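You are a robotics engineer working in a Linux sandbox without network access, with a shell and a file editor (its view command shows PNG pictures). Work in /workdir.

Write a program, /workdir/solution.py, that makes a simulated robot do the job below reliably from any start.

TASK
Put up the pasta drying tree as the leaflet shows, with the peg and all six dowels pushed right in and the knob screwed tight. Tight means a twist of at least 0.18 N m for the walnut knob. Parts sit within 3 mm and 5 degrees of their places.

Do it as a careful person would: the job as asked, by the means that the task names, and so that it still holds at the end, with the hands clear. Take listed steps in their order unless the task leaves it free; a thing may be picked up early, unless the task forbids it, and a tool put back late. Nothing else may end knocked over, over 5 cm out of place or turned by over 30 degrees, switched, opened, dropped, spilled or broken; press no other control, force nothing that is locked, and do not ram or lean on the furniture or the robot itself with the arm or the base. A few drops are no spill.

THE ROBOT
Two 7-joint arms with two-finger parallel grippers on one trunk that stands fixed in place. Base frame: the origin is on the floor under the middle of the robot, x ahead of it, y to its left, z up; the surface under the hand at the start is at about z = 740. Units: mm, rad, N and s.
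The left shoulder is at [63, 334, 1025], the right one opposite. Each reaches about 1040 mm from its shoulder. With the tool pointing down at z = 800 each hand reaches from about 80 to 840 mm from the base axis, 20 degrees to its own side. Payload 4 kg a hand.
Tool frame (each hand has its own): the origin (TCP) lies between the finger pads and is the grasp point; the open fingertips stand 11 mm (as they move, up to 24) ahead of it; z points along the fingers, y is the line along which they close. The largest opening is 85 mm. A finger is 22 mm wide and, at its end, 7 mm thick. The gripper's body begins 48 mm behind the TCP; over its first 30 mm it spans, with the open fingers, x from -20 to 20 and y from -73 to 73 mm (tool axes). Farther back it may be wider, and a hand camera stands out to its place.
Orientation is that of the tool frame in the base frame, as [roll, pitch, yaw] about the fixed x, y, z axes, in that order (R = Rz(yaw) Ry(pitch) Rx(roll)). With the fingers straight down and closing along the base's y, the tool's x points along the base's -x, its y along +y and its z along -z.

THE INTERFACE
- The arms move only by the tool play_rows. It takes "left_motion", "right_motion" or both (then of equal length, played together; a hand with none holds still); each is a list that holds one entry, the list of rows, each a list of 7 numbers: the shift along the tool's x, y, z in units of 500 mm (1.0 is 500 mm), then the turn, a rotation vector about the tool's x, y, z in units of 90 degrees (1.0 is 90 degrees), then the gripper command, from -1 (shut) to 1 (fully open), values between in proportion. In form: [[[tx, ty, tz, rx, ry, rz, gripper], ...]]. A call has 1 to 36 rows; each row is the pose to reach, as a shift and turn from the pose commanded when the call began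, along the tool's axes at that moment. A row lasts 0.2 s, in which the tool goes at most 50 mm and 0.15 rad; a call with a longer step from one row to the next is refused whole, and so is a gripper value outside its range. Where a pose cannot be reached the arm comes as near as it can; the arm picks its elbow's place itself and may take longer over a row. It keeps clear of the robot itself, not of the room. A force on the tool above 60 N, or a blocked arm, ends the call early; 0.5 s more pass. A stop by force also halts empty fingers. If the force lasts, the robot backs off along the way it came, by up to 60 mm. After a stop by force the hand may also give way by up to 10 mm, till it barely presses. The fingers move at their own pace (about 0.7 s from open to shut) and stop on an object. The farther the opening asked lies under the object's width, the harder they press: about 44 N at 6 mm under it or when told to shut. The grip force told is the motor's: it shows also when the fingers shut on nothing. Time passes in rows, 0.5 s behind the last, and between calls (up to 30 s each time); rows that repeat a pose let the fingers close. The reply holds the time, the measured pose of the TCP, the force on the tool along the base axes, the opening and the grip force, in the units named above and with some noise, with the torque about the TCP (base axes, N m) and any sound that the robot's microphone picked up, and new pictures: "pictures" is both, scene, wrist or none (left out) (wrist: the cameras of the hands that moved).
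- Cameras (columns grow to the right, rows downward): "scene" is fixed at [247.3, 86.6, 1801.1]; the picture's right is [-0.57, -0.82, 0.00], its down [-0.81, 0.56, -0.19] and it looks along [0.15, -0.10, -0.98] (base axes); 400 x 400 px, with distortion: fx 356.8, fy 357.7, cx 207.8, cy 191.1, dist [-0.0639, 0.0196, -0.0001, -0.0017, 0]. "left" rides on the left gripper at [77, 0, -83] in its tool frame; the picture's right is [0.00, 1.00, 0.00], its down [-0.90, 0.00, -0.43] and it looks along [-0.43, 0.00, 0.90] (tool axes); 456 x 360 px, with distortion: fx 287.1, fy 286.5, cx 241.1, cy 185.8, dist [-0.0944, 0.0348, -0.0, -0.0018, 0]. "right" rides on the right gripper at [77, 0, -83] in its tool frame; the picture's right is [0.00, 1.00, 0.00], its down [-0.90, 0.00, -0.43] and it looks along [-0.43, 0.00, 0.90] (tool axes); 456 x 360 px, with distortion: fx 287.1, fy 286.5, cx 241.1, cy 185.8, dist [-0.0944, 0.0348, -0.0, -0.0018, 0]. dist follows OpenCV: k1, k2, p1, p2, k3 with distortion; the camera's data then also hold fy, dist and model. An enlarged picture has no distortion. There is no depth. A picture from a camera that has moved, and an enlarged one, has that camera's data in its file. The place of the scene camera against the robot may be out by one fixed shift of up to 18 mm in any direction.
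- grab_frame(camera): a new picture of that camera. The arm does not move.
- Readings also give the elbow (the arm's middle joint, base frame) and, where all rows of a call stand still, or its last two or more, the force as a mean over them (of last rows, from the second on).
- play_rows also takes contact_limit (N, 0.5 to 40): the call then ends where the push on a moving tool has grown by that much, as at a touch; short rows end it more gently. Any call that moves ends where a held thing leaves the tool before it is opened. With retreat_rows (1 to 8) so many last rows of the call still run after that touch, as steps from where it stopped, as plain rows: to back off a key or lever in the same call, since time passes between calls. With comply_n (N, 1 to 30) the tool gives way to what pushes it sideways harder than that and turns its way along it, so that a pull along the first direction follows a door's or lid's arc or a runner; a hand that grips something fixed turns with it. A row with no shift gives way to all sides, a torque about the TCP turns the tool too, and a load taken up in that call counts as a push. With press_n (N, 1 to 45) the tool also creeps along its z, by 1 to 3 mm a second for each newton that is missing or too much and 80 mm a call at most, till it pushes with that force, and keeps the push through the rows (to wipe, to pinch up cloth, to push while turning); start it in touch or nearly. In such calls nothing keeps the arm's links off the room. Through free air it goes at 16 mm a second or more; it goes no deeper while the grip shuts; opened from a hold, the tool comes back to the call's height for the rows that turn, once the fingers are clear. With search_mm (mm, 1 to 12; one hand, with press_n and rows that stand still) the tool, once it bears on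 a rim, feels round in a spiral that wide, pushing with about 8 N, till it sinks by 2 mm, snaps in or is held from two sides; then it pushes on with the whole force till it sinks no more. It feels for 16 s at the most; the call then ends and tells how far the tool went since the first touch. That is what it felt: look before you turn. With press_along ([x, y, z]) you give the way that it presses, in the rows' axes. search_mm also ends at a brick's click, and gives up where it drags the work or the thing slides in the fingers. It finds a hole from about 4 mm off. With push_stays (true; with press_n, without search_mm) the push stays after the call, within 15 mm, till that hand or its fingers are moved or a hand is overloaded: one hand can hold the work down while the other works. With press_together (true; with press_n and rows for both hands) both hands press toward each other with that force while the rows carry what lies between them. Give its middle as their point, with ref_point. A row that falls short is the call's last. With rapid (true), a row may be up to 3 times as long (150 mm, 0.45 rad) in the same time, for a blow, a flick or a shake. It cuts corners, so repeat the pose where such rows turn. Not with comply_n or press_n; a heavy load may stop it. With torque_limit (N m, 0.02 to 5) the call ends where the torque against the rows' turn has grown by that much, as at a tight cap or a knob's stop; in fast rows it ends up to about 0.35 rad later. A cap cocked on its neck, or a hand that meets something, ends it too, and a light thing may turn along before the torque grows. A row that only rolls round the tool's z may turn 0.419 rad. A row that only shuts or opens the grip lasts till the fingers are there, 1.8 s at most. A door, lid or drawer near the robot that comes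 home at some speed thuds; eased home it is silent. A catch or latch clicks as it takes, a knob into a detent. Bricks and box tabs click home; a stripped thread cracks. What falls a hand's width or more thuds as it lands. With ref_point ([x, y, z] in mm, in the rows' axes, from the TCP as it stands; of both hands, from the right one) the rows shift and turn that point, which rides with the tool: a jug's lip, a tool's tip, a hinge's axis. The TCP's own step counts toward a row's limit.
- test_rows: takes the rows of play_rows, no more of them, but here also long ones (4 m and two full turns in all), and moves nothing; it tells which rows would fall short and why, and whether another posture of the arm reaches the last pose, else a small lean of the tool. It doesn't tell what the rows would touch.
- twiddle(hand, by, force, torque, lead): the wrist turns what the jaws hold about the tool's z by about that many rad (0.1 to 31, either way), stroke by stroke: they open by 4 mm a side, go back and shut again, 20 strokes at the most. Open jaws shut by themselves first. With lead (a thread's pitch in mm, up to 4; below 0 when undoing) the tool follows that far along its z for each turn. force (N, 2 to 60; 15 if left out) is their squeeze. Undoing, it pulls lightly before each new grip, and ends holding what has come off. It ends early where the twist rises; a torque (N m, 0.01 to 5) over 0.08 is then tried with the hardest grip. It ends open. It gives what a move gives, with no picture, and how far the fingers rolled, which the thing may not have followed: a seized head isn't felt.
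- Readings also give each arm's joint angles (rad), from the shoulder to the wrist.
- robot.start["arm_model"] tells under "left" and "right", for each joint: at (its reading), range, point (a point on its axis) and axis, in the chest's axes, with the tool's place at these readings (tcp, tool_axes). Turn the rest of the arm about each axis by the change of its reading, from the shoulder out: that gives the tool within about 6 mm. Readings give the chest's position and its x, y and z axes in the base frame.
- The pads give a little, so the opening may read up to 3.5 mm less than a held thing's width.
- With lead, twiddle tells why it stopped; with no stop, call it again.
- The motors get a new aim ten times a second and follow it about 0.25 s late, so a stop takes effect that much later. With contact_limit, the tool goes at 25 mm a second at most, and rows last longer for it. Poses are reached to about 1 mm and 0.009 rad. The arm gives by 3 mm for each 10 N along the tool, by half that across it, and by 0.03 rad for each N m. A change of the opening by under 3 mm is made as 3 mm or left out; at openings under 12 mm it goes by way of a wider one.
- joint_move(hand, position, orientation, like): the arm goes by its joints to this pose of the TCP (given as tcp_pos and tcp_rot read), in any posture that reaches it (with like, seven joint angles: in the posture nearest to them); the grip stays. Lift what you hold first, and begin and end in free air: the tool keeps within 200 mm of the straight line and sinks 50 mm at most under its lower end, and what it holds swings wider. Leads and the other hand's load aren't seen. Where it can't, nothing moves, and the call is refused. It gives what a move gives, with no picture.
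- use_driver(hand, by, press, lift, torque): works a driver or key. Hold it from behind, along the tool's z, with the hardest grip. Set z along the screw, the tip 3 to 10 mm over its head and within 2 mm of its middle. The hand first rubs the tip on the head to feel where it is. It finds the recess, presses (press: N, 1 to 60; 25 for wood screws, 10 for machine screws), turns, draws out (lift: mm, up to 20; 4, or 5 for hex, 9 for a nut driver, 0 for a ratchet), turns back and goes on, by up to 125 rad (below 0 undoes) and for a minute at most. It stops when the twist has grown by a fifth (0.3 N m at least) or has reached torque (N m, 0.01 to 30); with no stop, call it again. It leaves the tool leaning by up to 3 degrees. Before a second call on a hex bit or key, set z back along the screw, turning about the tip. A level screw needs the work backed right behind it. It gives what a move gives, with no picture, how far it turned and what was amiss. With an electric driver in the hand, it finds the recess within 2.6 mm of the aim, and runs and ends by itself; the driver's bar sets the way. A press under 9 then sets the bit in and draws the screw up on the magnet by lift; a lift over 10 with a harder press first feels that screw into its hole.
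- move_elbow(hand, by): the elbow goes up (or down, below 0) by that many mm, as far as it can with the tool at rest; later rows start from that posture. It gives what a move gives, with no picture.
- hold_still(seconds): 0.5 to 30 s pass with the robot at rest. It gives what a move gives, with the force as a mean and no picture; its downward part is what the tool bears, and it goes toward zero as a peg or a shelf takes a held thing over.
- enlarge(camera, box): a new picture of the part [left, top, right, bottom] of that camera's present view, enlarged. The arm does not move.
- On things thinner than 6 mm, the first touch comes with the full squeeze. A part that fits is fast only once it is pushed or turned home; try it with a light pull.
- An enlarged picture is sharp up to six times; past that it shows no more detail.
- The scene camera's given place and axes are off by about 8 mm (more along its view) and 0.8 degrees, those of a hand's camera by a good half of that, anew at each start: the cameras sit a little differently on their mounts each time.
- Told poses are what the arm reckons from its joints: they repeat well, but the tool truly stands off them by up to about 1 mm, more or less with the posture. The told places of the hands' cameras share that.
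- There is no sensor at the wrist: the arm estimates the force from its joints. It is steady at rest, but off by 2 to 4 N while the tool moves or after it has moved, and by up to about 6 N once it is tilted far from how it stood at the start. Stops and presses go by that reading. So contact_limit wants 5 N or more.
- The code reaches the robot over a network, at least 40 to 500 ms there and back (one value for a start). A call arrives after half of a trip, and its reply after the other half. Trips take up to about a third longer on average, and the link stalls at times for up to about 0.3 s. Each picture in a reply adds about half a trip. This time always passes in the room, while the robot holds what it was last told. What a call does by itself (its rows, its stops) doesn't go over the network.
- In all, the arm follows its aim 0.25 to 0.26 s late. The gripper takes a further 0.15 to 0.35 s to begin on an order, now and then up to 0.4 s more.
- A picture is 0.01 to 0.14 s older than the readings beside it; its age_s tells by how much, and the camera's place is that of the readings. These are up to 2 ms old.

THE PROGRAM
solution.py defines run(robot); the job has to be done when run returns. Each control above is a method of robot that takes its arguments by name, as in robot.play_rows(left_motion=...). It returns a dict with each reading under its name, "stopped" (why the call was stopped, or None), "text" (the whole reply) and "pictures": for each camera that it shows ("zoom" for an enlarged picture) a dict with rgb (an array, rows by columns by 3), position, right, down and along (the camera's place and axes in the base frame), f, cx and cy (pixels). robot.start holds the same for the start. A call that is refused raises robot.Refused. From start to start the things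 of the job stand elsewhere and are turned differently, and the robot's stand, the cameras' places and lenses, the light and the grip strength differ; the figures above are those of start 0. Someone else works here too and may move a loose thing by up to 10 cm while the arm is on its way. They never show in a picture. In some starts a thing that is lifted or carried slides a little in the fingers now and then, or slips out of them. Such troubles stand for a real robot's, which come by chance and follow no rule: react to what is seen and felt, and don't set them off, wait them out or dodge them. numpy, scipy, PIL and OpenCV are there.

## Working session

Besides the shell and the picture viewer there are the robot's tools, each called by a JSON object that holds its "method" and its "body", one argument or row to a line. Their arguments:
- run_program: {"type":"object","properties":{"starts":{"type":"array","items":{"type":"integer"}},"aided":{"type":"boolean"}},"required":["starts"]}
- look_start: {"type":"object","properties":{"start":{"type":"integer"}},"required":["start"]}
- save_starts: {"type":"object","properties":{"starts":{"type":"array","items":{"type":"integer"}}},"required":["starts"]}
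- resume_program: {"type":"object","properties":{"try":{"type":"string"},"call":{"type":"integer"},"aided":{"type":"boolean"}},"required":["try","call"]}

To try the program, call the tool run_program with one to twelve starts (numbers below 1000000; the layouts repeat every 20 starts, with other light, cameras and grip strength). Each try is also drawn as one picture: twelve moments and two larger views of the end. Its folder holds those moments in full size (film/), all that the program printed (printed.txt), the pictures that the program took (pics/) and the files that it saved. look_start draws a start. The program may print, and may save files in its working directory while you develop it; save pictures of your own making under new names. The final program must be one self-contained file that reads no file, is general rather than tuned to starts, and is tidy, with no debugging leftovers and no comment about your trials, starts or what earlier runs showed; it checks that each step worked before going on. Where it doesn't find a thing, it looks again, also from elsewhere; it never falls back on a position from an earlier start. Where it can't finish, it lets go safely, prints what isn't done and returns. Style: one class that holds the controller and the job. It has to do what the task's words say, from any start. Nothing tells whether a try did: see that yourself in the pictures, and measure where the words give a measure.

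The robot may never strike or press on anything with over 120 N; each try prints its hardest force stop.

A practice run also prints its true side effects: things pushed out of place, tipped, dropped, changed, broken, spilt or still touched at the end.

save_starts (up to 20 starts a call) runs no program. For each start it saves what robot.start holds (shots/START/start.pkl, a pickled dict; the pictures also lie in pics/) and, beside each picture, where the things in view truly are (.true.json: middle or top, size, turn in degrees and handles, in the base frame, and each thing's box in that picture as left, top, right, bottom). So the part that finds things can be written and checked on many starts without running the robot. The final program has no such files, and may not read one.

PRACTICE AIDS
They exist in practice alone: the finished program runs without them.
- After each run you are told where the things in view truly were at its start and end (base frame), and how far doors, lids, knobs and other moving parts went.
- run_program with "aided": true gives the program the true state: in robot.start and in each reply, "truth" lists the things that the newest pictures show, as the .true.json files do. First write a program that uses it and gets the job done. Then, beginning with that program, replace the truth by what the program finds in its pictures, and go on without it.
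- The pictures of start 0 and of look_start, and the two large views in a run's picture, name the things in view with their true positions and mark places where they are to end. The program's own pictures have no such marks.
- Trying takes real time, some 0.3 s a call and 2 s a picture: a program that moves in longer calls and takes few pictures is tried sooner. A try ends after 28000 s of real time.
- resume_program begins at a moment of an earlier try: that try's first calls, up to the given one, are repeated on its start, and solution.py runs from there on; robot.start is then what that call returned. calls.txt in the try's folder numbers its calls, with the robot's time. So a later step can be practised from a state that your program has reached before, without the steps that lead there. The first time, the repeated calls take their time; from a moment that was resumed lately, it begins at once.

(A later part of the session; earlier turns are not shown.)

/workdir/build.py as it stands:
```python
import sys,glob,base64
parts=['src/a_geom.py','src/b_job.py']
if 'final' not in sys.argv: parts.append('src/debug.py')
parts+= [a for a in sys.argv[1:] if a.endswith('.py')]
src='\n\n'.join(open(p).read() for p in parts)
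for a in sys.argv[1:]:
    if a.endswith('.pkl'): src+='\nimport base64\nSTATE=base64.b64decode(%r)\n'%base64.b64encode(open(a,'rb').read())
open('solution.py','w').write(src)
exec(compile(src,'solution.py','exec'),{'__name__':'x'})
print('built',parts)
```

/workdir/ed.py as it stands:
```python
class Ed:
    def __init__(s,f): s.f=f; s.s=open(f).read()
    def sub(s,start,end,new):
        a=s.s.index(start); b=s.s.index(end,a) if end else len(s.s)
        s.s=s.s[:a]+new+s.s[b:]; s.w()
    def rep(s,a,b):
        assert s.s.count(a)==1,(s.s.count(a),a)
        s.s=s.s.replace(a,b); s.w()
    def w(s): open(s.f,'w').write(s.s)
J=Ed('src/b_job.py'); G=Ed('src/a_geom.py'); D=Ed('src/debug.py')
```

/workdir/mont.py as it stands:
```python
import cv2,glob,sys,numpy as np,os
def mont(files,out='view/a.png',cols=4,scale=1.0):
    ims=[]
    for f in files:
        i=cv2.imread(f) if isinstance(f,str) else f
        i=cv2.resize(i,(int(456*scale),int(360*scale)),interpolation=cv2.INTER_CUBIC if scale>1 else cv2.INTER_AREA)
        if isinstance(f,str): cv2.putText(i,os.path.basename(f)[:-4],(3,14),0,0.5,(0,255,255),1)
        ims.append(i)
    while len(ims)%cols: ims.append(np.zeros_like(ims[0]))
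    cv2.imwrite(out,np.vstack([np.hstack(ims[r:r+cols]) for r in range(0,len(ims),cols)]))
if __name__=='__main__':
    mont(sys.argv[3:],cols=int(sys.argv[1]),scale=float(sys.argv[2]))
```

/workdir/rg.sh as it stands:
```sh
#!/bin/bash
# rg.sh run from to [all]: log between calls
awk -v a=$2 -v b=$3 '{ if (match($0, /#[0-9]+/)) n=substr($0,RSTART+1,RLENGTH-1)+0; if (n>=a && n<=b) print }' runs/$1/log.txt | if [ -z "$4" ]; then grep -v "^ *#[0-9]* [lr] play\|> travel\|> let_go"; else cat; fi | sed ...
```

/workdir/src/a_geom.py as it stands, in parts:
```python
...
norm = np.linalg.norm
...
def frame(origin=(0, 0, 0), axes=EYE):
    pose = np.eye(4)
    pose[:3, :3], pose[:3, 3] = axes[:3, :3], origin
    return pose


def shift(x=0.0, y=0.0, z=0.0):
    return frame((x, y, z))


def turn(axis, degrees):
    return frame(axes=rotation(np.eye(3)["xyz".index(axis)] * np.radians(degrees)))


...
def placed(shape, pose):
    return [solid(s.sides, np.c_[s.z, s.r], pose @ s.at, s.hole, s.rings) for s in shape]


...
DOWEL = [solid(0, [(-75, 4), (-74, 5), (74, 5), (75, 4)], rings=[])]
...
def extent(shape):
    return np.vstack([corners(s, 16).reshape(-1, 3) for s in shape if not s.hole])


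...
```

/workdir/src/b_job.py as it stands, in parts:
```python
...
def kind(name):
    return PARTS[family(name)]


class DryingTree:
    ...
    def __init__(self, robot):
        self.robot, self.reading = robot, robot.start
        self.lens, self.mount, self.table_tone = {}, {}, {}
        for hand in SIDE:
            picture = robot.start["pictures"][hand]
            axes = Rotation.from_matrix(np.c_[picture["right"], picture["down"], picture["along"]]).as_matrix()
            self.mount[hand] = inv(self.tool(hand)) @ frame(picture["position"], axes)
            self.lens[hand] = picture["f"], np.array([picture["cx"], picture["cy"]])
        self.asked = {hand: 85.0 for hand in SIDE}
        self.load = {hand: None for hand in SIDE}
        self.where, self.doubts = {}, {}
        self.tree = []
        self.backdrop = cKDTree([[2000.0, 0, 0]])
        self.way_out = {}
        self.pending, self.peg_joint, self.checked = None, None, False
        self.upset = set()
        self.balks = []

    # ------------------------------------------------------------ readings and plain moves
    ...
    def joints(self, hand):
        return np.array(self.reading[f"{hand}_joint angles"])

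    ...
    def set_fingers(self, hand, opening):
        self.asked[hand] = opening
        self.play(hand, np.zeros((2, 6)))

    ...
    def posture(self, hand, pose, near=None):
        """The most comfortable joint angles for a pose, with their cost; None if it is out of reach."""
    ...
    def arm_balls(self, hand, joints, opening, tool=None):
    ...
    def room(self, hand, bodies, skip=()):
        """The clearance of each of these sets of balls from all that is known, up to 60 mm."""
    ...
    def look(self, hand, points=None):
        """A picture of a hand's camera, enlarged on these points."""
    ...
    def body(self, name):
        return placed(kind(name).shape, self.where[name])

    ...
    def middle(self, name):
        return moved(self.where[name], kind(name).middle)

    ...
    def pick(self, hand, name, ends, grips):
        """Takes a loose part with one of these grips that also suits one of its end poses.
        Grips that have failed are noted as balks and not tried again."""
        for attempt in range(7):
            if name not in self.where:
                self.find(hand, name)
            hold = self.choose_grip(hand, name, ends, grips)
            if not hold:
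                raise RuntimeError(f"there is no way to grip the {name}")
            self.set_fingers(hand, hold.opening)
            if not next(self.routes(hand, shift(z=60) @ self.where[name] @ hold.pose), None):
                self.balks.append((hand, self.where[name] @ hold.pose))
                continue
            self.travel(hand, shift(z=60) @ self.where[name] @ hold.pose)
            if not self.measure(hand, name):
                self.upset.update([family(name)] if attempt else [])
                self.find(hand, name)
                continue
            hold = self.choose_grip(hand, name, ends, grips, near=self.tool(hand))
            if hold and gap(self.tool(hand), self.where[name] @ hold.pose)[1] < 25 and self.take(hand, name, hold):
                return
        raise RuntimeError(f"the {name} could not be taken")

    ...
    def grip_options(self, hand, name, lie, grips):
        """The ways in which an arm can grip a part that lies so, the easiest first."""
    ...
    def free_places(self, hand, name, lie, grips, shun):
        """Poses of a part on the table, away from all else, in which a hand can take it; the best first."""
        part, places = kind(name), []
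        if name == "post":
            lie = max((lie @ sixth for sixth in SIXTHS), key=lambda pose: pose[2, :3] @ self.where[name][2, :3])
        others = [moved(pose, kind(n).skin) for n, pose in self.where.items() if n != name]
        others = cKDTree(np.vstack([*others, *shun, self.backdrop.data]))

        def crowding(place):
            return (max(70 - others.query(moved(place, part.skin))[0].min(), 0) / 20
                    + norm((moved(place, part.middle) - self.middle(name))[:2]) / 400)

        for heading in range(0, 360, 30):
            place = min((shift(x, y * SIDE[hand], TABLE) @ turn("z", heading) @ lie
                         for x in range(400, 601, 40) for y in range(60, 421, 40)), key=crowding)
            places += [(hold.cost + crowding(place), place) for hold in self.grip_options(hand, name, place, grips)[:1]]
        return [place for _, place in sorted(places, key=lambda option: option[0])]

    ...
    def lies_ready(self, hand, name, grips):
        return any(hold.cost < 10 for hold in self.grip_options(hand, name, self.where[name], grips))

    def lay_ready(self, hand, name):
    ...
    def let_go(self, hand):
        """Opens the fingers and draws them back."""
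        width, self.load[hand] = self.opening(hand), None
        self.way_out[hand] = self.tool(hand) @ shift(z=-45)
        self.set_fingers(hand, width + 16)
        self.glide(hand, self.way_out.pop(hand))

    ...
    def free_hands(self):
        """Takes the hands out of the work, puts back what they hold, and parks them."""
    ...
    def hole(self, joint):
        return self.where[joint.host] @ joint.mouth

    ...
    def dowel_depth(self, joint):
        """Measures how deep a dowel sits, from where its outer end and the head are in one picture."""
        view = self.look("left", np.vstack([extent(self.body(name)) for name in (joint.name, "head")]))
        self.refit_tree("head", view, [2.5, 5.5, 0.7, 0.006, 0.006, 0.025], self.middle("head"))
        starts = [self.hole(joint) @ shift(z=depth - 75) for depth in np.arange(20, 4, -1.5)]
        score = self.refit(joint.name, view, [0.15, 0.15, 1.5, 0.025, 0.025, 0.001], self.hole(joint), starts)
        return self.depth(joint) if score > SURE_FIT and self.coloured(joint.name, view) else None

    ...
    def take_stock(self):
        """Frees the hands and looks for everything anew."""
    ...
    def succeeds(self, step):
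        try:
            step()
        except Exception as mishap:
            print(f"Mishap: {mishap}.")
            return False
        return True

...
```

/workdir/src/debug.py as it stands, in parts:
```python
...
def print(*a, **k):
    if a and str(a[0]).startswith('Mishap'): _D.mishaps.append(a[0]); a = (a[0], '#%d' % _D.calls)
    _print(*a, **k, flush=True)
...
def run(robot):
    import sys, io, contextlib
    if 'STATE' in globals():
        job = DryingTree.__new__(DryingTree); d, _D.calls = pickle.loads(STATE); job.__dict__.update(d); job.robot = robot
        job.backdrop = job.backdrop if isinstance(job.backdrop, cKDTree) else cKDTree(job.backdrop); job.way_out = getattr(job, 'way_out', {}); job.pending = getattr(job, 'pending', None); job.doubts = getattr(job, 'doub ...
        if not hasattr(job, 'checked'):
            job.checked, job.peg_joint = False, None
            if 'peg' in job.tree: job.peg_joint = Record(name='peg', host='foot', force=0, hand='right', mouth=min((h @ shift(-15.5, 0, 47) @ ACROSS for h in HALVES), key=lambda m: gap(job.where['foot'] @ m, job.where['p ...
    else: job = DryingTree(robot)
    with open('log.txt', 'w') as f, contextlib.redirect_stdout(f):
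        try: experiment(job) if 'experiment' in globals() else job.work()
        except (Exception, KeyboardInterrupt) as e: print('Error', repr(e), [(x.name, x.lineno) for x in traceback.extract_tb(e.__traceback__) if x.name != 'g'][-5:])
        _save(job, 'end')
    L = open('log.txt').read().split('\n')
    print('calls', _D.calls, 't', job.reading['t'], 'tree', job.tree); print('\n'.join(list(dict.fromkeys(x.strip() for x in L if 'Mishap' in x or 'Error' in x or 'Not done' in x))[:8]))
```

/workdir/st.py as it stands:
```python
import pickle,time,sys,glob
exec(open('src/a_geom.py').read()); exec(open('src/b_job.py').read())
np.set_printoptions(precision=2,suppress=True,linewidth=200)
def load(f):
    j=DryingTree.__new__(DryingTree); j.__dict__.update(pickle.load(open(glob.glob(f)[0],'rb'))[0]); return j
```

View /workdir/runs/044_start70/film.png

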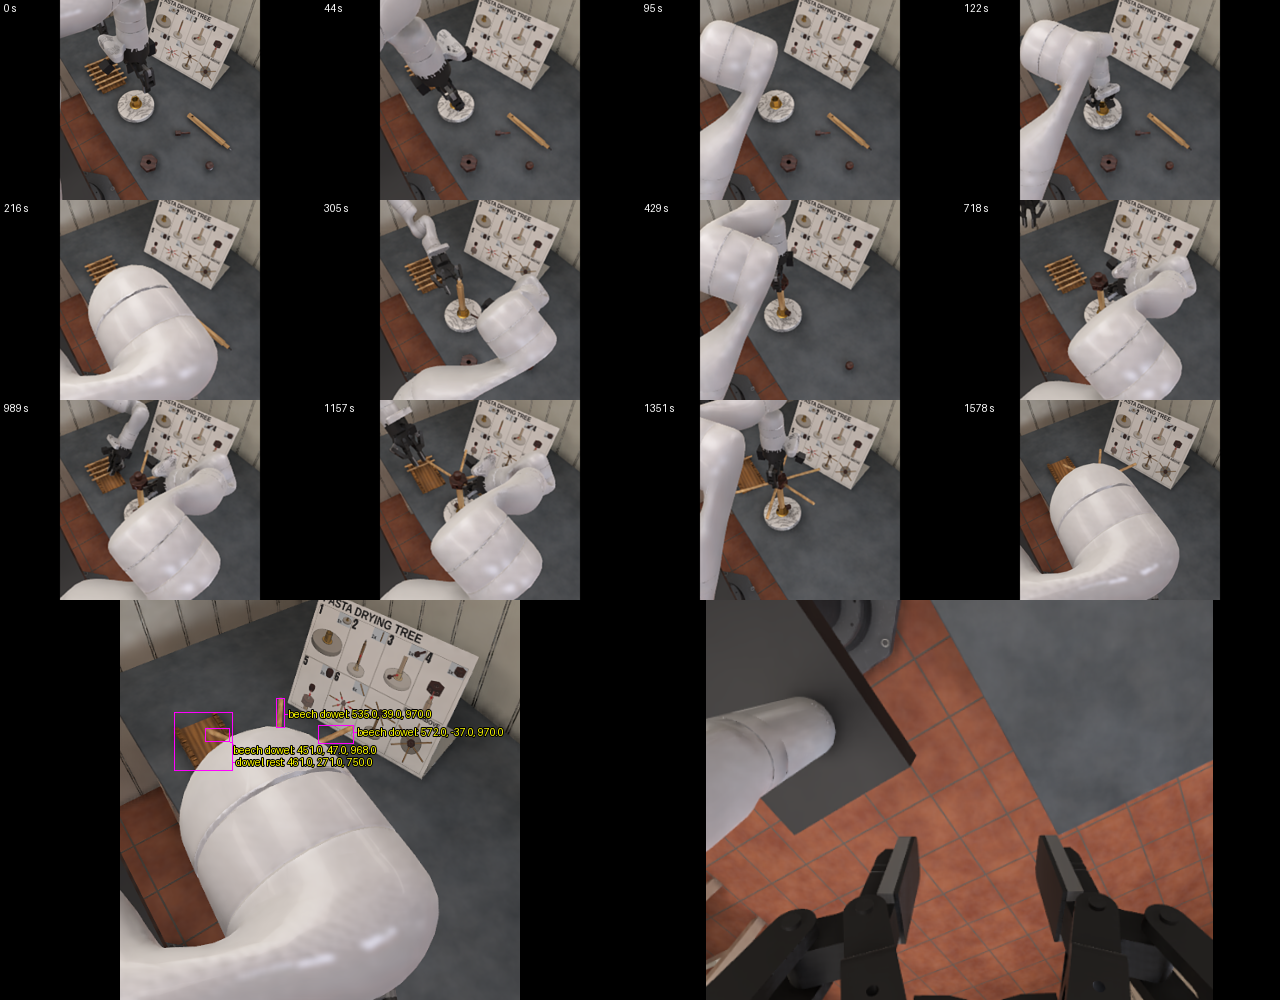

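```bash
cd /workdir && cat > t43.py <<'EOF'
from st import *
j=load('runs/044_start68/state_172_fit_peg.pkl')
base=j.where['peg']; print(base, j.middle('peg'), j.middle('foot'), j.middle('knob'), j.middle('head'))
for d in (-8,-4,-2,-1,0,1,2,4,8):
    lie=frame(j.middle('peg'))@turn('z',d)@frame(-j.middle('peg'))@shift(0,0,0)@base
    lie=shift(-0.4,-1.4,-0.3)@lie
    h=kind('peg').grips[0]; tool=lie@h.pose; out=[]
    first=j.posture('right',tool)
    for z in (0,60):
        p=j.posture('right',shift(z=z)@tool,first and first.joints)
        out.append(None if not p else (p.joints.round(2).tolist(), round(p.cost,1), j.room('right',[j.arm_balls('right',p.joints,27)],['peg']).round(1).tolist()))
    print(d,[round(o.cost,1) for o in j.grip_options('right','peg',lie,kind('peg').grips)],out)
EOF
python3 t43.py; W=170 ./rg.sh 044_start74 395 440 all | grep -v 'l play\|r play' | head -40; python3 mont.py 3 0.55 $(grep -B1 -A12 'check_peg' runs/044_start70/log.txt >/dev/null; ls runs/044_start70/o6[4-9]*.jpg)
```

```text
[[  -0.      0.01    1.    453.42]
 [   0.      1.     -0.01 -176.3 ]
 [  -1.     -0.     -0.    748.97]
 [   0.      0.      0.      1.  ]] [ 462.42 -176.37  748.95] [499.91 -40.18 766.  ] [ 478.46 -318.04  754.  ] [ 360.46 -385.92  753.  ]
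-8 [np.float64(2.4)] [([0.11, 0.88, -0.84, 2.4, -1.24, -1.03, -2.63], np.float64(1.2), [4.4]), ([0.12, 0.61, -0.8, 2.37, -1.47, -0.82, -2.43], np.float64(1.0), [60.0])]
-4 [np.float64(2.6)] [([0.08, 0.87, -0.84, 2.43, -1.17, -1.02, -2.6], np.float64(1.3), [4.4]), ([0.08, 0.6, -0.81, 2.4, -1.4, -0.79, -2.41], np.float64(1.2), [60.0])]
-2 [np.float64(2.8)] [([0.06, 0.87, -0.84, 2.44, -1.14, -1.01, -2.59], np.float64(1.4), [4.4]), ([0.06, 0.6, -0.81, 2.41, -1.37, -0.78, -2.39], np.float64(1.3), [60.0])]
-1 [np.float64(2.8)] [([0.05, 0.87, -0.84, 2.45, -1.12, -1.01, -2.58], np.float64(1.4), [4.4]), ([0.05, 0.6, -0.81, 2.42, -1.35, -0.77, -2.39], np.float64(1.3), [60.0])]
0 [] [None, ([0.04, 0.6, -0.81, 2.42, -1.33, -0.76, -2.38], np.float64(1.2), [60.0])]
1 [] [None, ([0.03, 0.59, -0.82, 2.43, -1.31, -0.75, -2.37], np.float64(1.3), [60.0])]
2 [] [None, ([0.02, 0.59, -0.82, 2.43, -1.29, -0.74, -2.37], np.float64(1.3), [60.0])]
4 [] [None, ([-0.01, 0.59, -0.82, 2.45, -1.26, -0.73, -2.35], np.float64(1.4), [60.0])]
8 [] [None, None]
squeeze 7 span 182.1 L [463.  155.3 982.1] R [516.6 -18.7 979.8] FL [-1.8  5.7  1.3] FR [ 2.5 -6.2  1.5]
depth dowel 1 9.4
> squeeze_in(.., 9.39988368760595, 14, 19.439999999999998) #396
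squeeze 14 span 182.0 L [464.  154.7 981.7] R [517.7 -19.2 979.9] FL [-4.5 13.2  2.3] FR [  3.7 -12.7   2.4]
squeeze 18 span 181.8 L [464.2 154.4 981.8] R [517.7 -19.3 980. ] FL [-5.4 17.7  2.1] FR [  4.8 -16.5   3. ]
squeeze 19 span 181.7 L [463.5 154.1 981.7] R [517.2 -19.5 979.9] FL [-5.4 19.4  2. ] FR [  5.1 -18.4   3.3]
squeeze 1 span 181.9 L [462.5 155.4 980.9] R [515.4 -18.6 980.2] FL [ 0.4 -0.8 -0.7] FR [ 1.7 -1.9  0.3]
> let_go(left) #400
> finish_dowel() #402
fit #404 head True score 0.62 at [497.5  35.5 968.3] moved [ 0.2  0.1 -0.2] rot [-0.1 -0.   1.5]
fit #404 dowel 1 True score 0.87 at [468.6 128.4 967.2] moved [-2.9 12.  -0.9] rot [-0.7 -0.2 -0.8]
depth dowel 1 6.7
> push_by_end(..) #404
> dowel_end(..) #404
fit #410 dowel 1 True score 0.91 at [468.5 128.6 966.7] moved [-0.1  0.2 -0.4] rot [-0.7 -0.2  0.1]
> travel(left, [434.1 238.7 975.1]) #411
squeeze 7 span 250.4 L [441.8 219.4 975.6] R [516.6 -19.6 980.1] FL [-1.3  6.1  1.5] FR [ 2.6 -6.8  1.5]
squeeze 7 span 250.5 L [441.6 219.3 978.9] R [517.  -19.6 979.9] FL [-2.6  6.7  0.4] FR [ 2.6 -6.8  1.6]
depth dowel 1 6.5
> squeeze_in(.., 6.4723500961376175, 21, 45) #416
squeeze 21 span 247.3 L [444.5 217.1 979.1] R [518.2 -19.  979.9] FL [-5.9 20.6  1. ] FR [  3.7 -19.3   3.8]
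squeeze 21 span 246.4 L [442.2 215.2 978.6] R [517.4 -19.4 980.2] FL [-5.3 20.7  0.7] FR [  5.4 -19.4   3.7]
squeeze 25 span 238.1 L [445.1 210.7 978.6] R [516.9 -16.3 980.6] FL [-6. 20.  1.] FR [  5.9 -22.8   4.6]
squeeze 29 span 237.1 L [446.2 209.7 979. ] R [517.  -16.6 980.6] FL [-8.9 27.5  2.3] FR [  7.2 -29.5   6.9]
squeeze 33 span 237.1 L [445.2 209.1 979.4] R [516.9 -16.9 980.5] FL [-8.3 31.7  1. ] FR [  8.5 -33.    7.3]
squeeze 1 span 238.6 L [442.  213.1 979.5] R [514.5 -14.2 980.4] FL [0.7 0.4 0.4] FR [ 1.5 -1.2  0.3]
> travel(left, [ 451.3  179.3 1018.9]) #424
fit #428 head True score 0.60 at [497.   37.1 968.3] moved [-0.6  1.6 -0. ] rot [-0.1 -0.1 -0.3]
fit #428 dowel 1 True score 0.79 at [470.5 118.4 967.8] moved [  2.1 -12.    1.3] rot [1.3 0.4 1.4]
depth dowel 1 18.6
> let_go(right) #429
> fit_dowel() #431
> turn_tree([14.5 25.1 13. ]) #431
> travel(right, [ 496.9   37.3 1039.6]) #432
fit #436 head True score 0.80 at [498.1  37.8 969.4] moved [1.1 0.6 1.1] rot [-0.2 -0.   0.2]
> hold_tree(right, [498.   38.  995.6], 58) #436
> let_go(right) #440
```

View /workdir/view/a.png

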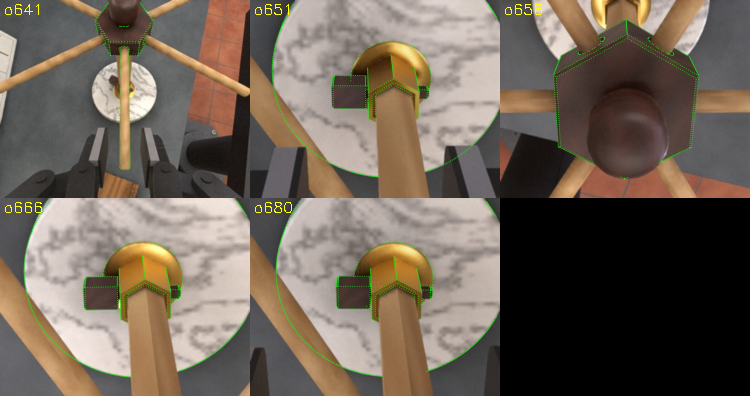

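```bash
cd /workdir && W=175 ./rg.sh 044_start74 462 512 all | head -70; grep -h 'fit #.*dowel.* True' runs/044*/log.txt | wc -l; python3 - <<'EOF'
import re,glob
for f in sorted(glob.glob('/workdir/runs/04[04]*/log.txt')):
    L=[l.strip() for l in open(f)]; out=[]; last=None; head=None
    for t in L:
        m=re.match(r'fit #(\d+) (dowel \d|head) True score [\d.]+ at \[ *([-\d.]+) +([-\d.]+) +([-\d.]+)',t)
        if m and m.group(2)=='head': head=float(m.group(5))
        elif m: last=(m.group(1),float(m.group(5))-(head or 0))
        if t.startswith('> let_go(right') and last and abs(last[1])<8: out.append('%.1f'%last[1]); last=None
    print(f.split('/')[-2],' '.join(out))
EOF
```

```text
> line_up(..) #462
#463 l play [460.5, 177.2, 982.9] F[0.8, 0.9, 2.1] T[0.16, 0.3, 0.08] op 10.1/33 
fit #465 dowel 2 True score 0.83 at [468.5 147.9 969.7] moved [-0.8  0.4  1. ] rot [-0.3 -0.1 -0.2]
fit #465 head True score 0.71 at [496.6  39.6 968.6] moved [-1.5  0.5 -0.9] rot [-0.1 -0.  -0.2]
#466 l play [459.6, 176.3, 981.7] F[0.6, -0.9, 0.1] T[0.21, 0.06, 0.26] op 10.1/33 
#467 l play [463.9, 164.8, 981.9] F[-0.3, -0.9, -0.3] T[0.01, 0.09, 0.12] op 10.1/33 {'contact_limit': 6.0} TOUCH
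#468 l play [466.0, 162.1, 982.0] F[-2.7, 5.9, 3.0] T[0.04, -0.02, 0.11] op 10.1/33 {'press_n': 7.0, 'press_together': 1.0, 'ref_point': [0.0, 0.0, 0.0]}
squeeze 7 span 182.3 L [466.  162.1 982. ] R [513.3 -14.  979.1] FL [-2.7  5.9  3. ] FR [ 1.1 -7.5  0.5]
depth dowel 2 7.6
> squeeze_in(.., 7.61366176755061, 14, 19.86) #468
#469 l play [466.2, 161.4, 981.8] F[-4.3, 13.1, 3.0] T[0.15, 0.01, 0.04] op 10.1/33 {'press_n': 14.0, 'press_together': 1.0, 'ref_point': [0.0, 0.0, 0.0]}
squeeze 14 span 182.1 L [466.2 161.4 981.8] R [513.8 -14.4 979.1] FL [-4.3 13.1  3. ] FR [  2.5 -14.8   1.5]
#470 l play [467.1, 161.5, 981.5] F[-6.1, 16.8, 2.8] T[0.11, -0.12, 0.09] op 10.1/33 {'press_n': 18.0, 'press_together': 1.0, 'ref_point': [0.0, 0.0, 0.0]}
squeeze 18 span 181.8 L [467.1 161.5 981.5] R [514.2 -14.1 979.3] FL [-6.1 16.8  2.8] FR [  2.6 -18.4   1.8]
#471 l play [467.1, 158.1, 981.6] F[-4.8, 16.9, -0.5] T[0.19, 0.04, 0.23] op 10.1/32 {'press_n': 19.86, 'press_together': 1.0, 'ref_point': [0.0, 0.0, 0.0]}
squeeze 20 span 176.8 L [467.1 158.1 981.6] R [513.1 -12.6 979.6] FL [-4.8 16.9 -0.5] FR [  3.9 -19.2   1.9]
#472 l play [467.3, 156.8, 981.6] F[-4.8, 17.2, -0.1] T[0.22, -0.01, 0.25] op 10.1/32 {'press_n': 19.86, 'press_together': 1.0, 'ref_point': [0.0, 0.0, 0.0]}
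squeeze 20 span 173.8 L [467.3 156.8 981.6] R [512.8 -10.9 979.9] FL [-4.8 17.2 -0.1] FR [  3.5 -19.9   2. ]
#473 l play [468.1, 154.4, 981.2] F[-3.5, 17.4, -0.1] T[0.2, 0.23, 0.0] op 10.1/33 {'press_n': 19.86, 'press_together': 1.0, 'ref_point': [0.0, 0.0, 0.0]}
squeeze 20 span 170.2 L [468.1 154.4 981.2] R [512.5  -9.9 980.1] FL [-3.5 17.4 -0.1] FR [  3.7 -20.7   2.2]
#474 l play [468.0, 153.6, 981.9] F[-3.6, 18.5, -2.1] T[0.39, 0.3, 0.0] op 10.1/33 {'press_n': 19.86, 'press_together': 1.0, 'ref_point': [0.0, 0.0, 0.0]}
squeeze 20 span 168.6 L [468.  153.6 981.9] R [512.   -9.2 980. ] FL [-3.6 18.5 -2.1] FR [  4.  -22.1   2.5]
#475 l play [468.3, 153.6, 981.9] F[-3.8, 17.4, -2.2] T[0.4, 0.29, -0.05] op 10.1/32 {'press_n': 19.86, 'press_together': 1.0, 'ref_point': [0.0, 0.0, 0.0]}
squeeze 20 span 168.7 L [468.3 153.6 981.9] R [511.8  -9.4 980. ] FL [-3.8 17.4 -2.2] FR [  4.6 -20.9   2.5]
#476 l play [465.9, 155.7, 981.0] F[1.2, -3.3, -1.4] T[0.52, 0.11, 0.27] op 10.1/32 {'press_n': 1.0, 'press_together': 1.0, 'ref_point': [0.0, 0.0, 0.0]}
squeeze 1 span 169.5 L [465.9 155.7 981. ] R [510.5  -7.8 979.3] FL [ 1.2 -3.3 -1.4] FR [ 1.2 -4.   1.2]
> let_go(left) #476
#477 l play [465.6, 156.4, 981.3] F[0.5, -0.4, 0.3] T[0.29, 0.06, 0.21] op 25.6/0 
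#478 l play [459.9, 180.5, 1018.7] F[0.5, -1.8, 1.0] T[0.31, 0.07, 0.06] op 25.6/0 
> finish_dowel() #478
fit #480 head True score 0.58 at [496.4  43.8 968.5] moved [-0.2  4.2 -0.1] rot [-0.2 -0.1  0.9]
fit #480 dowel 2 True score 0.81 at [470.1 139.3 967.8] moved [-3.3 13.7 -0.2] rot [-0.1 -0.  -0.5]
depth dowel 2 5.0
> push_by_end(..) #480
> dowel_end(..) #480
#481 l play [503.4, 191.9, 1017.7] F[-0.1, -0.8, 0.9] T[0.19, 0.03, 0.19] op 25.6/0 
#484 l play [416.3, 168.7, 1018.8] F[1.2, -0.8, 1.3] T[0.45, 0.23, 0.22] op 25.6/0 
fit #486 dowel 2 True score 0.93 at [470.  139.3 967.3] moved [-0.1  0.  -0.5] rot [-0.5 -0.1 -0.1]
#487 l play [416.6, 168.6, 1018.9] F[1.1, -0.8, 1.3] T[0.45, 0.22, 0.22] op 0.0/26 
> travel(left, [439.4 250.5 976.5]) #487
#490 l play [445.6, 225.8, 976.9] F[1.5, 0.6, -0.2] T[0.0, 0.27, 0.02] op 0.0/26 {'contact_limit': 6.0}
#491 l play [441.9, 240.5, 976.9] F[0.0, -1.0, 1.2] T[0.31, -0.14, 0.13] op 0.0/26 
#492 l play [442.0, 240.3, 977.0] F[0.1, -1.0, 1.3] T[0.31, -0.13, 0.13] op 25.9/0 
> travel(left, [ 455.5  189.3 1018.6]) #492
fit #496 head True score 0.58 at [496.4  43.4 968.4] moved [ 0.  -0.4 -0.1] rot [-0.1 -0.   0.1]
fit #496 dowel 2 True score 0.86 at [473.7 125.5 967.2] moved [  3.8 -13.3   0.3] rot [0.1 0.  0. ]
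depth dowel 2 18.8
> push_by_end(..) #496
> dowel_end(..) #496
#497 l play [498.9, 201.5, 1018.4] F[2.0, -0.4, 0.6] T[0.17, 0.09, -0.07] op 25.9/0 
#500 l play [412.1, 176.3, 1018.7] F[2.8, -0.5, 2.4] T[0.5, 0.37, -0.13] op 25.9/0 
fit #502 dowel 2 True score 0.93 at [473.7 125.6 967.9] moved [0.  0.1 0.6] rot [ 0.   0.  -0.1]
#503 l play [412.3, 176.3, 1018.8] F[2.5, -0.2, 1.7] T[0.41, 0.33, 0.01] op 0.0/27 
> travel(left, [443.1 236.8 977.1]) #503
#506 l play [447.9, 220.5, 977.1] F[0.9, 0.3, 1.4] T[0.08, 0.02, 0.01] op 0.0/26 {'contact_limit': 6.0} TOUCH
#507 l play [449.2, 220.2, 977.1] F[-1.1, 6.1, 1.6] T[0.2, -0.04, 0.11] op 0.0/23 {'press_n': 7.0, 'press_together': 1.0, 'ref_point': [0.0, 0.0, 0.0]}
squeeze 7 span 238.2 L [449.2 220.2 977.1] R [511.8  -9.6 979.5] FL [-1.1  6.1  1.6] FR [ 2.5 -7.1  2.4]
#508 l play [449.3, 219.4, 978.4] F[-1.3, 6.0, 1.2] T[0.25, -0.03, 0.1] op 0.0/23 {'press_n': 7.0, 'press_together': 1.0, 'ref_point': [0.0, 0.0, 0.0]}
squeeze 7 span 237.9 L [449.3 219.4 978.4] R [512.1 -10.1 979.5] FL [-1.3  6.   1.2] FR [ 2.6 -7.6  2. ]
depth dowel 2 18.7
> squeeze_in(.., 18.6902483661153, 21, 45) #508
#509 l play [451.9, 215.0, 980.4] F[-3.8, 15.1, 4.5] T[-0.01, 0.17, 0.09] op 0.0/24 {'press_n': 21.0, 'press_together': 1.0, 'ref_point': [0.0, 0.0, 0.0]}
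squeeze 21 span 230.3 L [451.9 215.  980.4] R [512.7  -7.1 980. ] FL [-3.8 15.1  4.5] FR [  2.4 -17.5   4.2]
#510 l play [448.8, 217.2, 979.0] F[0.7, -1.0, 1.3] T[0.31, 0.19, 0.21] op 0.0/26 {'press_n': 1.0, 'press_together': 1.0, 'ref_point': [0.0, 0.0, 0.0]}
squeeze 1 span 233.7 L [448.8 217.2 979. ] R [511.4  -8.  979.6] FL [ 0.7 -1.   1.3] FR [ 1.3 -3.5  1.9]
#511 l play [443.8, 231.6, 979.1] F[0.9, -2.0, 0.4] T[0.26, 0.08, 0.3] op 0.0/26 
#512 l play [443.9, 231.4, 979.1] F[1.0, -2.1, 0.4] T[0.26, 0.09, 0.3] op 25.9/0 
> travel(left, [ 455.3  188.9 1018.2]) #512
450
040_start33 0.2 -0.5 -0.4 0.0 -0.5 0.0
040_start35 -0.4 -0.4 -0.6 -0.3 -0.4 -0.6
040_start44 -0.3 -0.2 -0.5 -0.1 0.3 -0.2
040_start45 -0.5 -0.9 -0.6 -0.9 -0.5 -0.7
040_start46 -0.6 -0.5 -0.9 -0.5 -0.8 -0.5
040_start47 -0.4 -0.5 -0.7 -0.4 -0.7 -0.6
040_start48 -0.6 -0.6 -0.2 -0.3 -0.4 -0.5
040_start49 -0.3 -1.0 -0.9 -0.7 -0.7 -1.1
040_start50 -0.4 -0.2 -0.3 -0.6 -0.2 -0.5
040_start51 -0.7 -0.7 -0.4 -1.0 -0.5 -0.6
040_start52 -1.7 -0.6 -0.7 -0.6 -0.5 -0.3
040_start53 -0.4 -0.3 -0.4 -0.4 -0.9 -0.5
044_start66 -0.6 -0.9 -0.6 -0.6 -0.4 -0.6
044_start67 -0.7 -0.7 -0.1 -0.2 -0.1 -0.3
044_start68 -0.8 -1.2 -1.1 -0.5 -0.6 -0.3
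044_start69 -0.4 -0.4 -0.6 -0.5 -0.7 -0.7
044_start70 -0.4 -0.4 -0.2 -0.4 -0.2 -0.2
044_start71 -0.8 -0.9 -1.0 -0.3 -0.5 -0.6
044_start72 -0.6 -0.7 -0.9 -0.4 -0.5 -0.7
044_start73 -0.2 -0.4 -0.8 -0.8 -0.4 -0.6
044_start74 -0.4 -0.5 -1.8 -0.7 -0.5 0.0
044_start75 -0.9 -0.3 -0.8 -0.3 -0.8 -1.3
044_start76 -0.5 -0.4 -0.3 -0.3 -0.3 -0.2
044_start77 -0.3 -0.4 -0.9 -0.3 -0.5 -0.9
```

```bash
cd /workdir && grep -n 'depth dowel . 5.0' -B3 runs/044*/log.txt | grep 'fit.*dowel' | cut -c1-150; python3 mont.py 2 0.85 runs/044_start74/o480.jpg runs/044_start74/o486.jpg runs/044_start74/o496.jpg $(ls runs/044_start74/o51[3-9].jpg | head -1)
```

```text
runs/044_start69/log.txt-686-    fit #569 dowel 6 True score 0.83 at [461.  124.2 968.5] moved [-3.4 13.6 -0. ] rot [ 0.   0.  -0.4]
runs/044_start74/log.txt-559-    fit #480 dowel 2 True score 0.81 at [470.1 139.3 967.8] moved [-3.3 13.7 -0.2] rot [-0.1 -0.  -0.5]
runs/044_start77/log.txt-698-    fit #579 dowel 5 True score 0.88 at [492.3  79.2 969. ] moved [-3.3 13.7 -0.2] rot [-0.1 -0.  -0.5]
```

View /workdir/view/a.png

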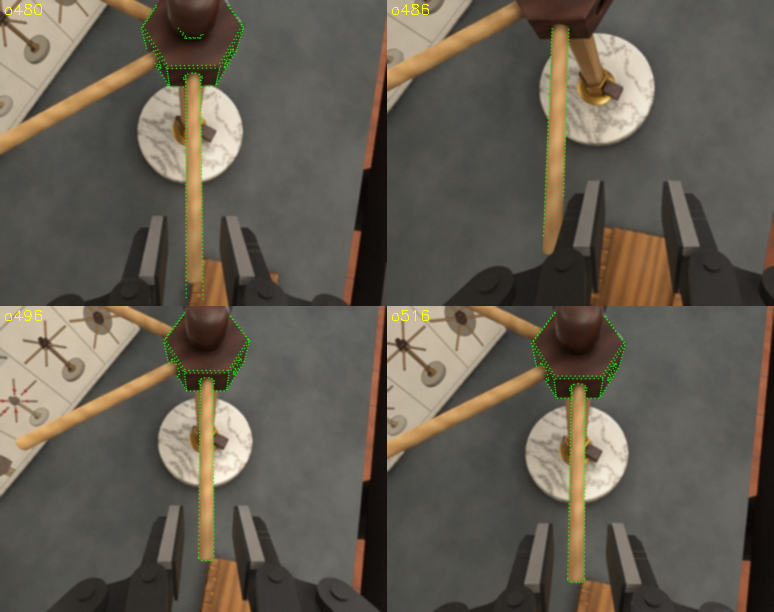

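```bash
cd /workdir && python3 - <<'EOF'
from ed import *
J.rep('''        view = self.look("left", np.vstack([extent(self.body(name)) for name in (joint.name, "head")]))
''','''        view = self.look("left", extent(self.body("head") + placed(DOWEL, self.hole(joint) @ shift(z=-75))))
''')
J.rep('''        self.balks = []
''','''        self.balks, self.snags = [], []
''')
J.rep('''        Grips that have failed are noted as balks and not tried again."""''',
      '''        Grips that have failed are noted as balks and not tried again, and places that allow none as snags."""''')
J.rep('''            if not hold:
                raise RuntimeError(f"there is no way to grip the {name}")
            self.set_fingers(hand, hold.opening)''','''            if not hold:
                self.snags.append(self.middle(name))
                raise RuntimeError(f"there is no way to grip the {name}")
            self.set_fingers(hand, hold.opening)''')
J.rep('''np.vstack([*others, *shun, self.backdrop.data])''','''np.vstack([*others, *shun, *self.snags, self.backdrop.data])''')
J.rep('''        return any(hold.cost < 10 for hold in self.grip_options(hand, name, self.where[name], grips))
''','''        return (all(norm(self.middle(name) - snag) > 15 for snag in self.snags)
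                and any(hold.cost < 10 for hold in self.grip_options(hand, name, self.where[name], grips)))
''')
D.rep("job.balks = getattr(job, 'balks', [])\n","job.balks = getattr(job, 'balks', []); job.snags = getattr(job, 'snags', [])\n")
EOF
cat > e15.py <<'EOF'
def experiment(job):
    for _ in range(4):
        if job.succeeds(job.fit_peg): break
        job.upset.add('peg'); job.take_stock()
    job.free_hands()
EOF
python3 build.py e15.py runs/044_start68/state_126_fit_peg.pkl
```

```text
built ['src/a_geom.py', 'src/b_job.py', 'src/debug.py', 'e15.py']
```

{"method": "resume_program", "body": {
  "try": "044_start68",
  "call": 126
}}

```text
start 68: the program ran to its end; ended at 689 s after 119 calls; force stops 0; side effects: none; picture: runs/045_start68/film.png
truly, at the start (base frame, mm): marble foot middle [461.0, -30.0, 773.0], turned 129.0 degrees; beech post middle [587.0, -284.0, 751.0], turned -10.0 degrees; walnut peg middle [463.0, -177.0, 748.0], turned -90.0 degrees; walnut head middle [359.0, -387.0, 753.0], turned 56.0 degrees; beech dowel middle [457.0, 335.0, 761.0], turned 25.0 degrees; beech dowel middle [472.0, 304.0, 761.0], turned 25.0 degrees; beech dowel middle [486.0, 273.0, 761.0], turned 25.0 degrees; beech dowel middle [500.0, 242.0, 761.0], turned 25.0 degrees; beech dowel middle [514.0, 211.0, 761.0], turned 25.0 degrees; beech dowel middle [529.0, 181.0, 761.0], turned 25.0 degrees; walnut knob middle [477.0, -320.0, 754.0], turned -123.0 degrees; dowel rest middle [493.0, 257.0, 750.0], turned -65.0 degrees
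truly, at the end (base frame, mm): marble foot middle [500.0, -39.0, 773.0], turned -155.0 degrees; beech post middle [501.0, -39.0, 880.0], turned -155.0 degrees; walnut peg middle [504.0, -45.0, 787.0], turned 25.0 degrees; walnut head middle [359.0, -387.0, 753.0], turned 56.0 degrees; beech dowel middle [457.0, 335.0, 761.0], turned 25.0 degrees; beech dowel middle [472.0, 304.0, 761.0], turned 25.0 degrees; beech dowel middle [486.0, 273.0, 761.0], turned 25.0 degrees; beech dowel middle [500.0, 242.0, 761.0], turned 25.0 degrees; beech dowel middle [514.0, 211.0, 761.0], turned 25.0 degrees; beech dowel middle [529.0, 181.0, 761.0], turned 25.0 degrees; walnut knob middle [477.0, -320.0, 754.0], turned -123.0 degrees
calls 245 t 689.0 tree ['foot', 'post', 'peg']
Mishap: there is no way to grip the peg. #133 #245
```

```bash
cd /workdir && W=150 ./rg.sh 045_start68 170 245 | grep '>' | head -30; python3 build.py final && python3 - <<'EOF'
import ast,re
s=open('/workdir/solution.py').read(); t=ast.parse(s)
print('lines',s.count('\n'),'max',max(map(len,s.split('\n'))),'classes',[n.name for n in ast.walk(t) if isinstance(n,ast.ClassDef)])
names=[n.name for n in ast.walk(t) if isinstance(n,ast.FunctionDef)]+[x.id for n in t.body if isinstance(n,ast.Assign) for tg in n.targets for x in ast.walk(tg) if isinstance(x,ast.Name)]
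print('unused',[n for n in names if len(re.findall(r'\b'+n+r'\b',s))<2])
print(re.findall(r'open\(|pickle|truth|imwrite|imread',s))
EOF
cp -r src src_bak_045
```

```text
> study(right, ..) #171
> search(left, ..) #172
> search(right, ..) #172
> fit_peg() #172
> relay(right, peg, ..) #172
> carry(right, peg, .., ..) #172
> pick(right, peg, .., ..) #172
> put_down(right, [ 560. -229.  748.]) #183
> study(right, ..) #190
> bring(right, peg, 8) #202
> pick(right, peg, .., ..) #202
> hold_post(115.1171316031412) #214
> hold_tree(left, [501.8 -28.7 848.8], 22) #219
> push_in(.., (11, 16, 22), 12) #222
> line_up(..) #222
> peg_offset() #239
> free_hands() #243
built ['src/a_geom.py', 'src/b_job.py']
lines 1809 max 120 classes ['DryingTree']
unused ['run', '__init__']
[]
```

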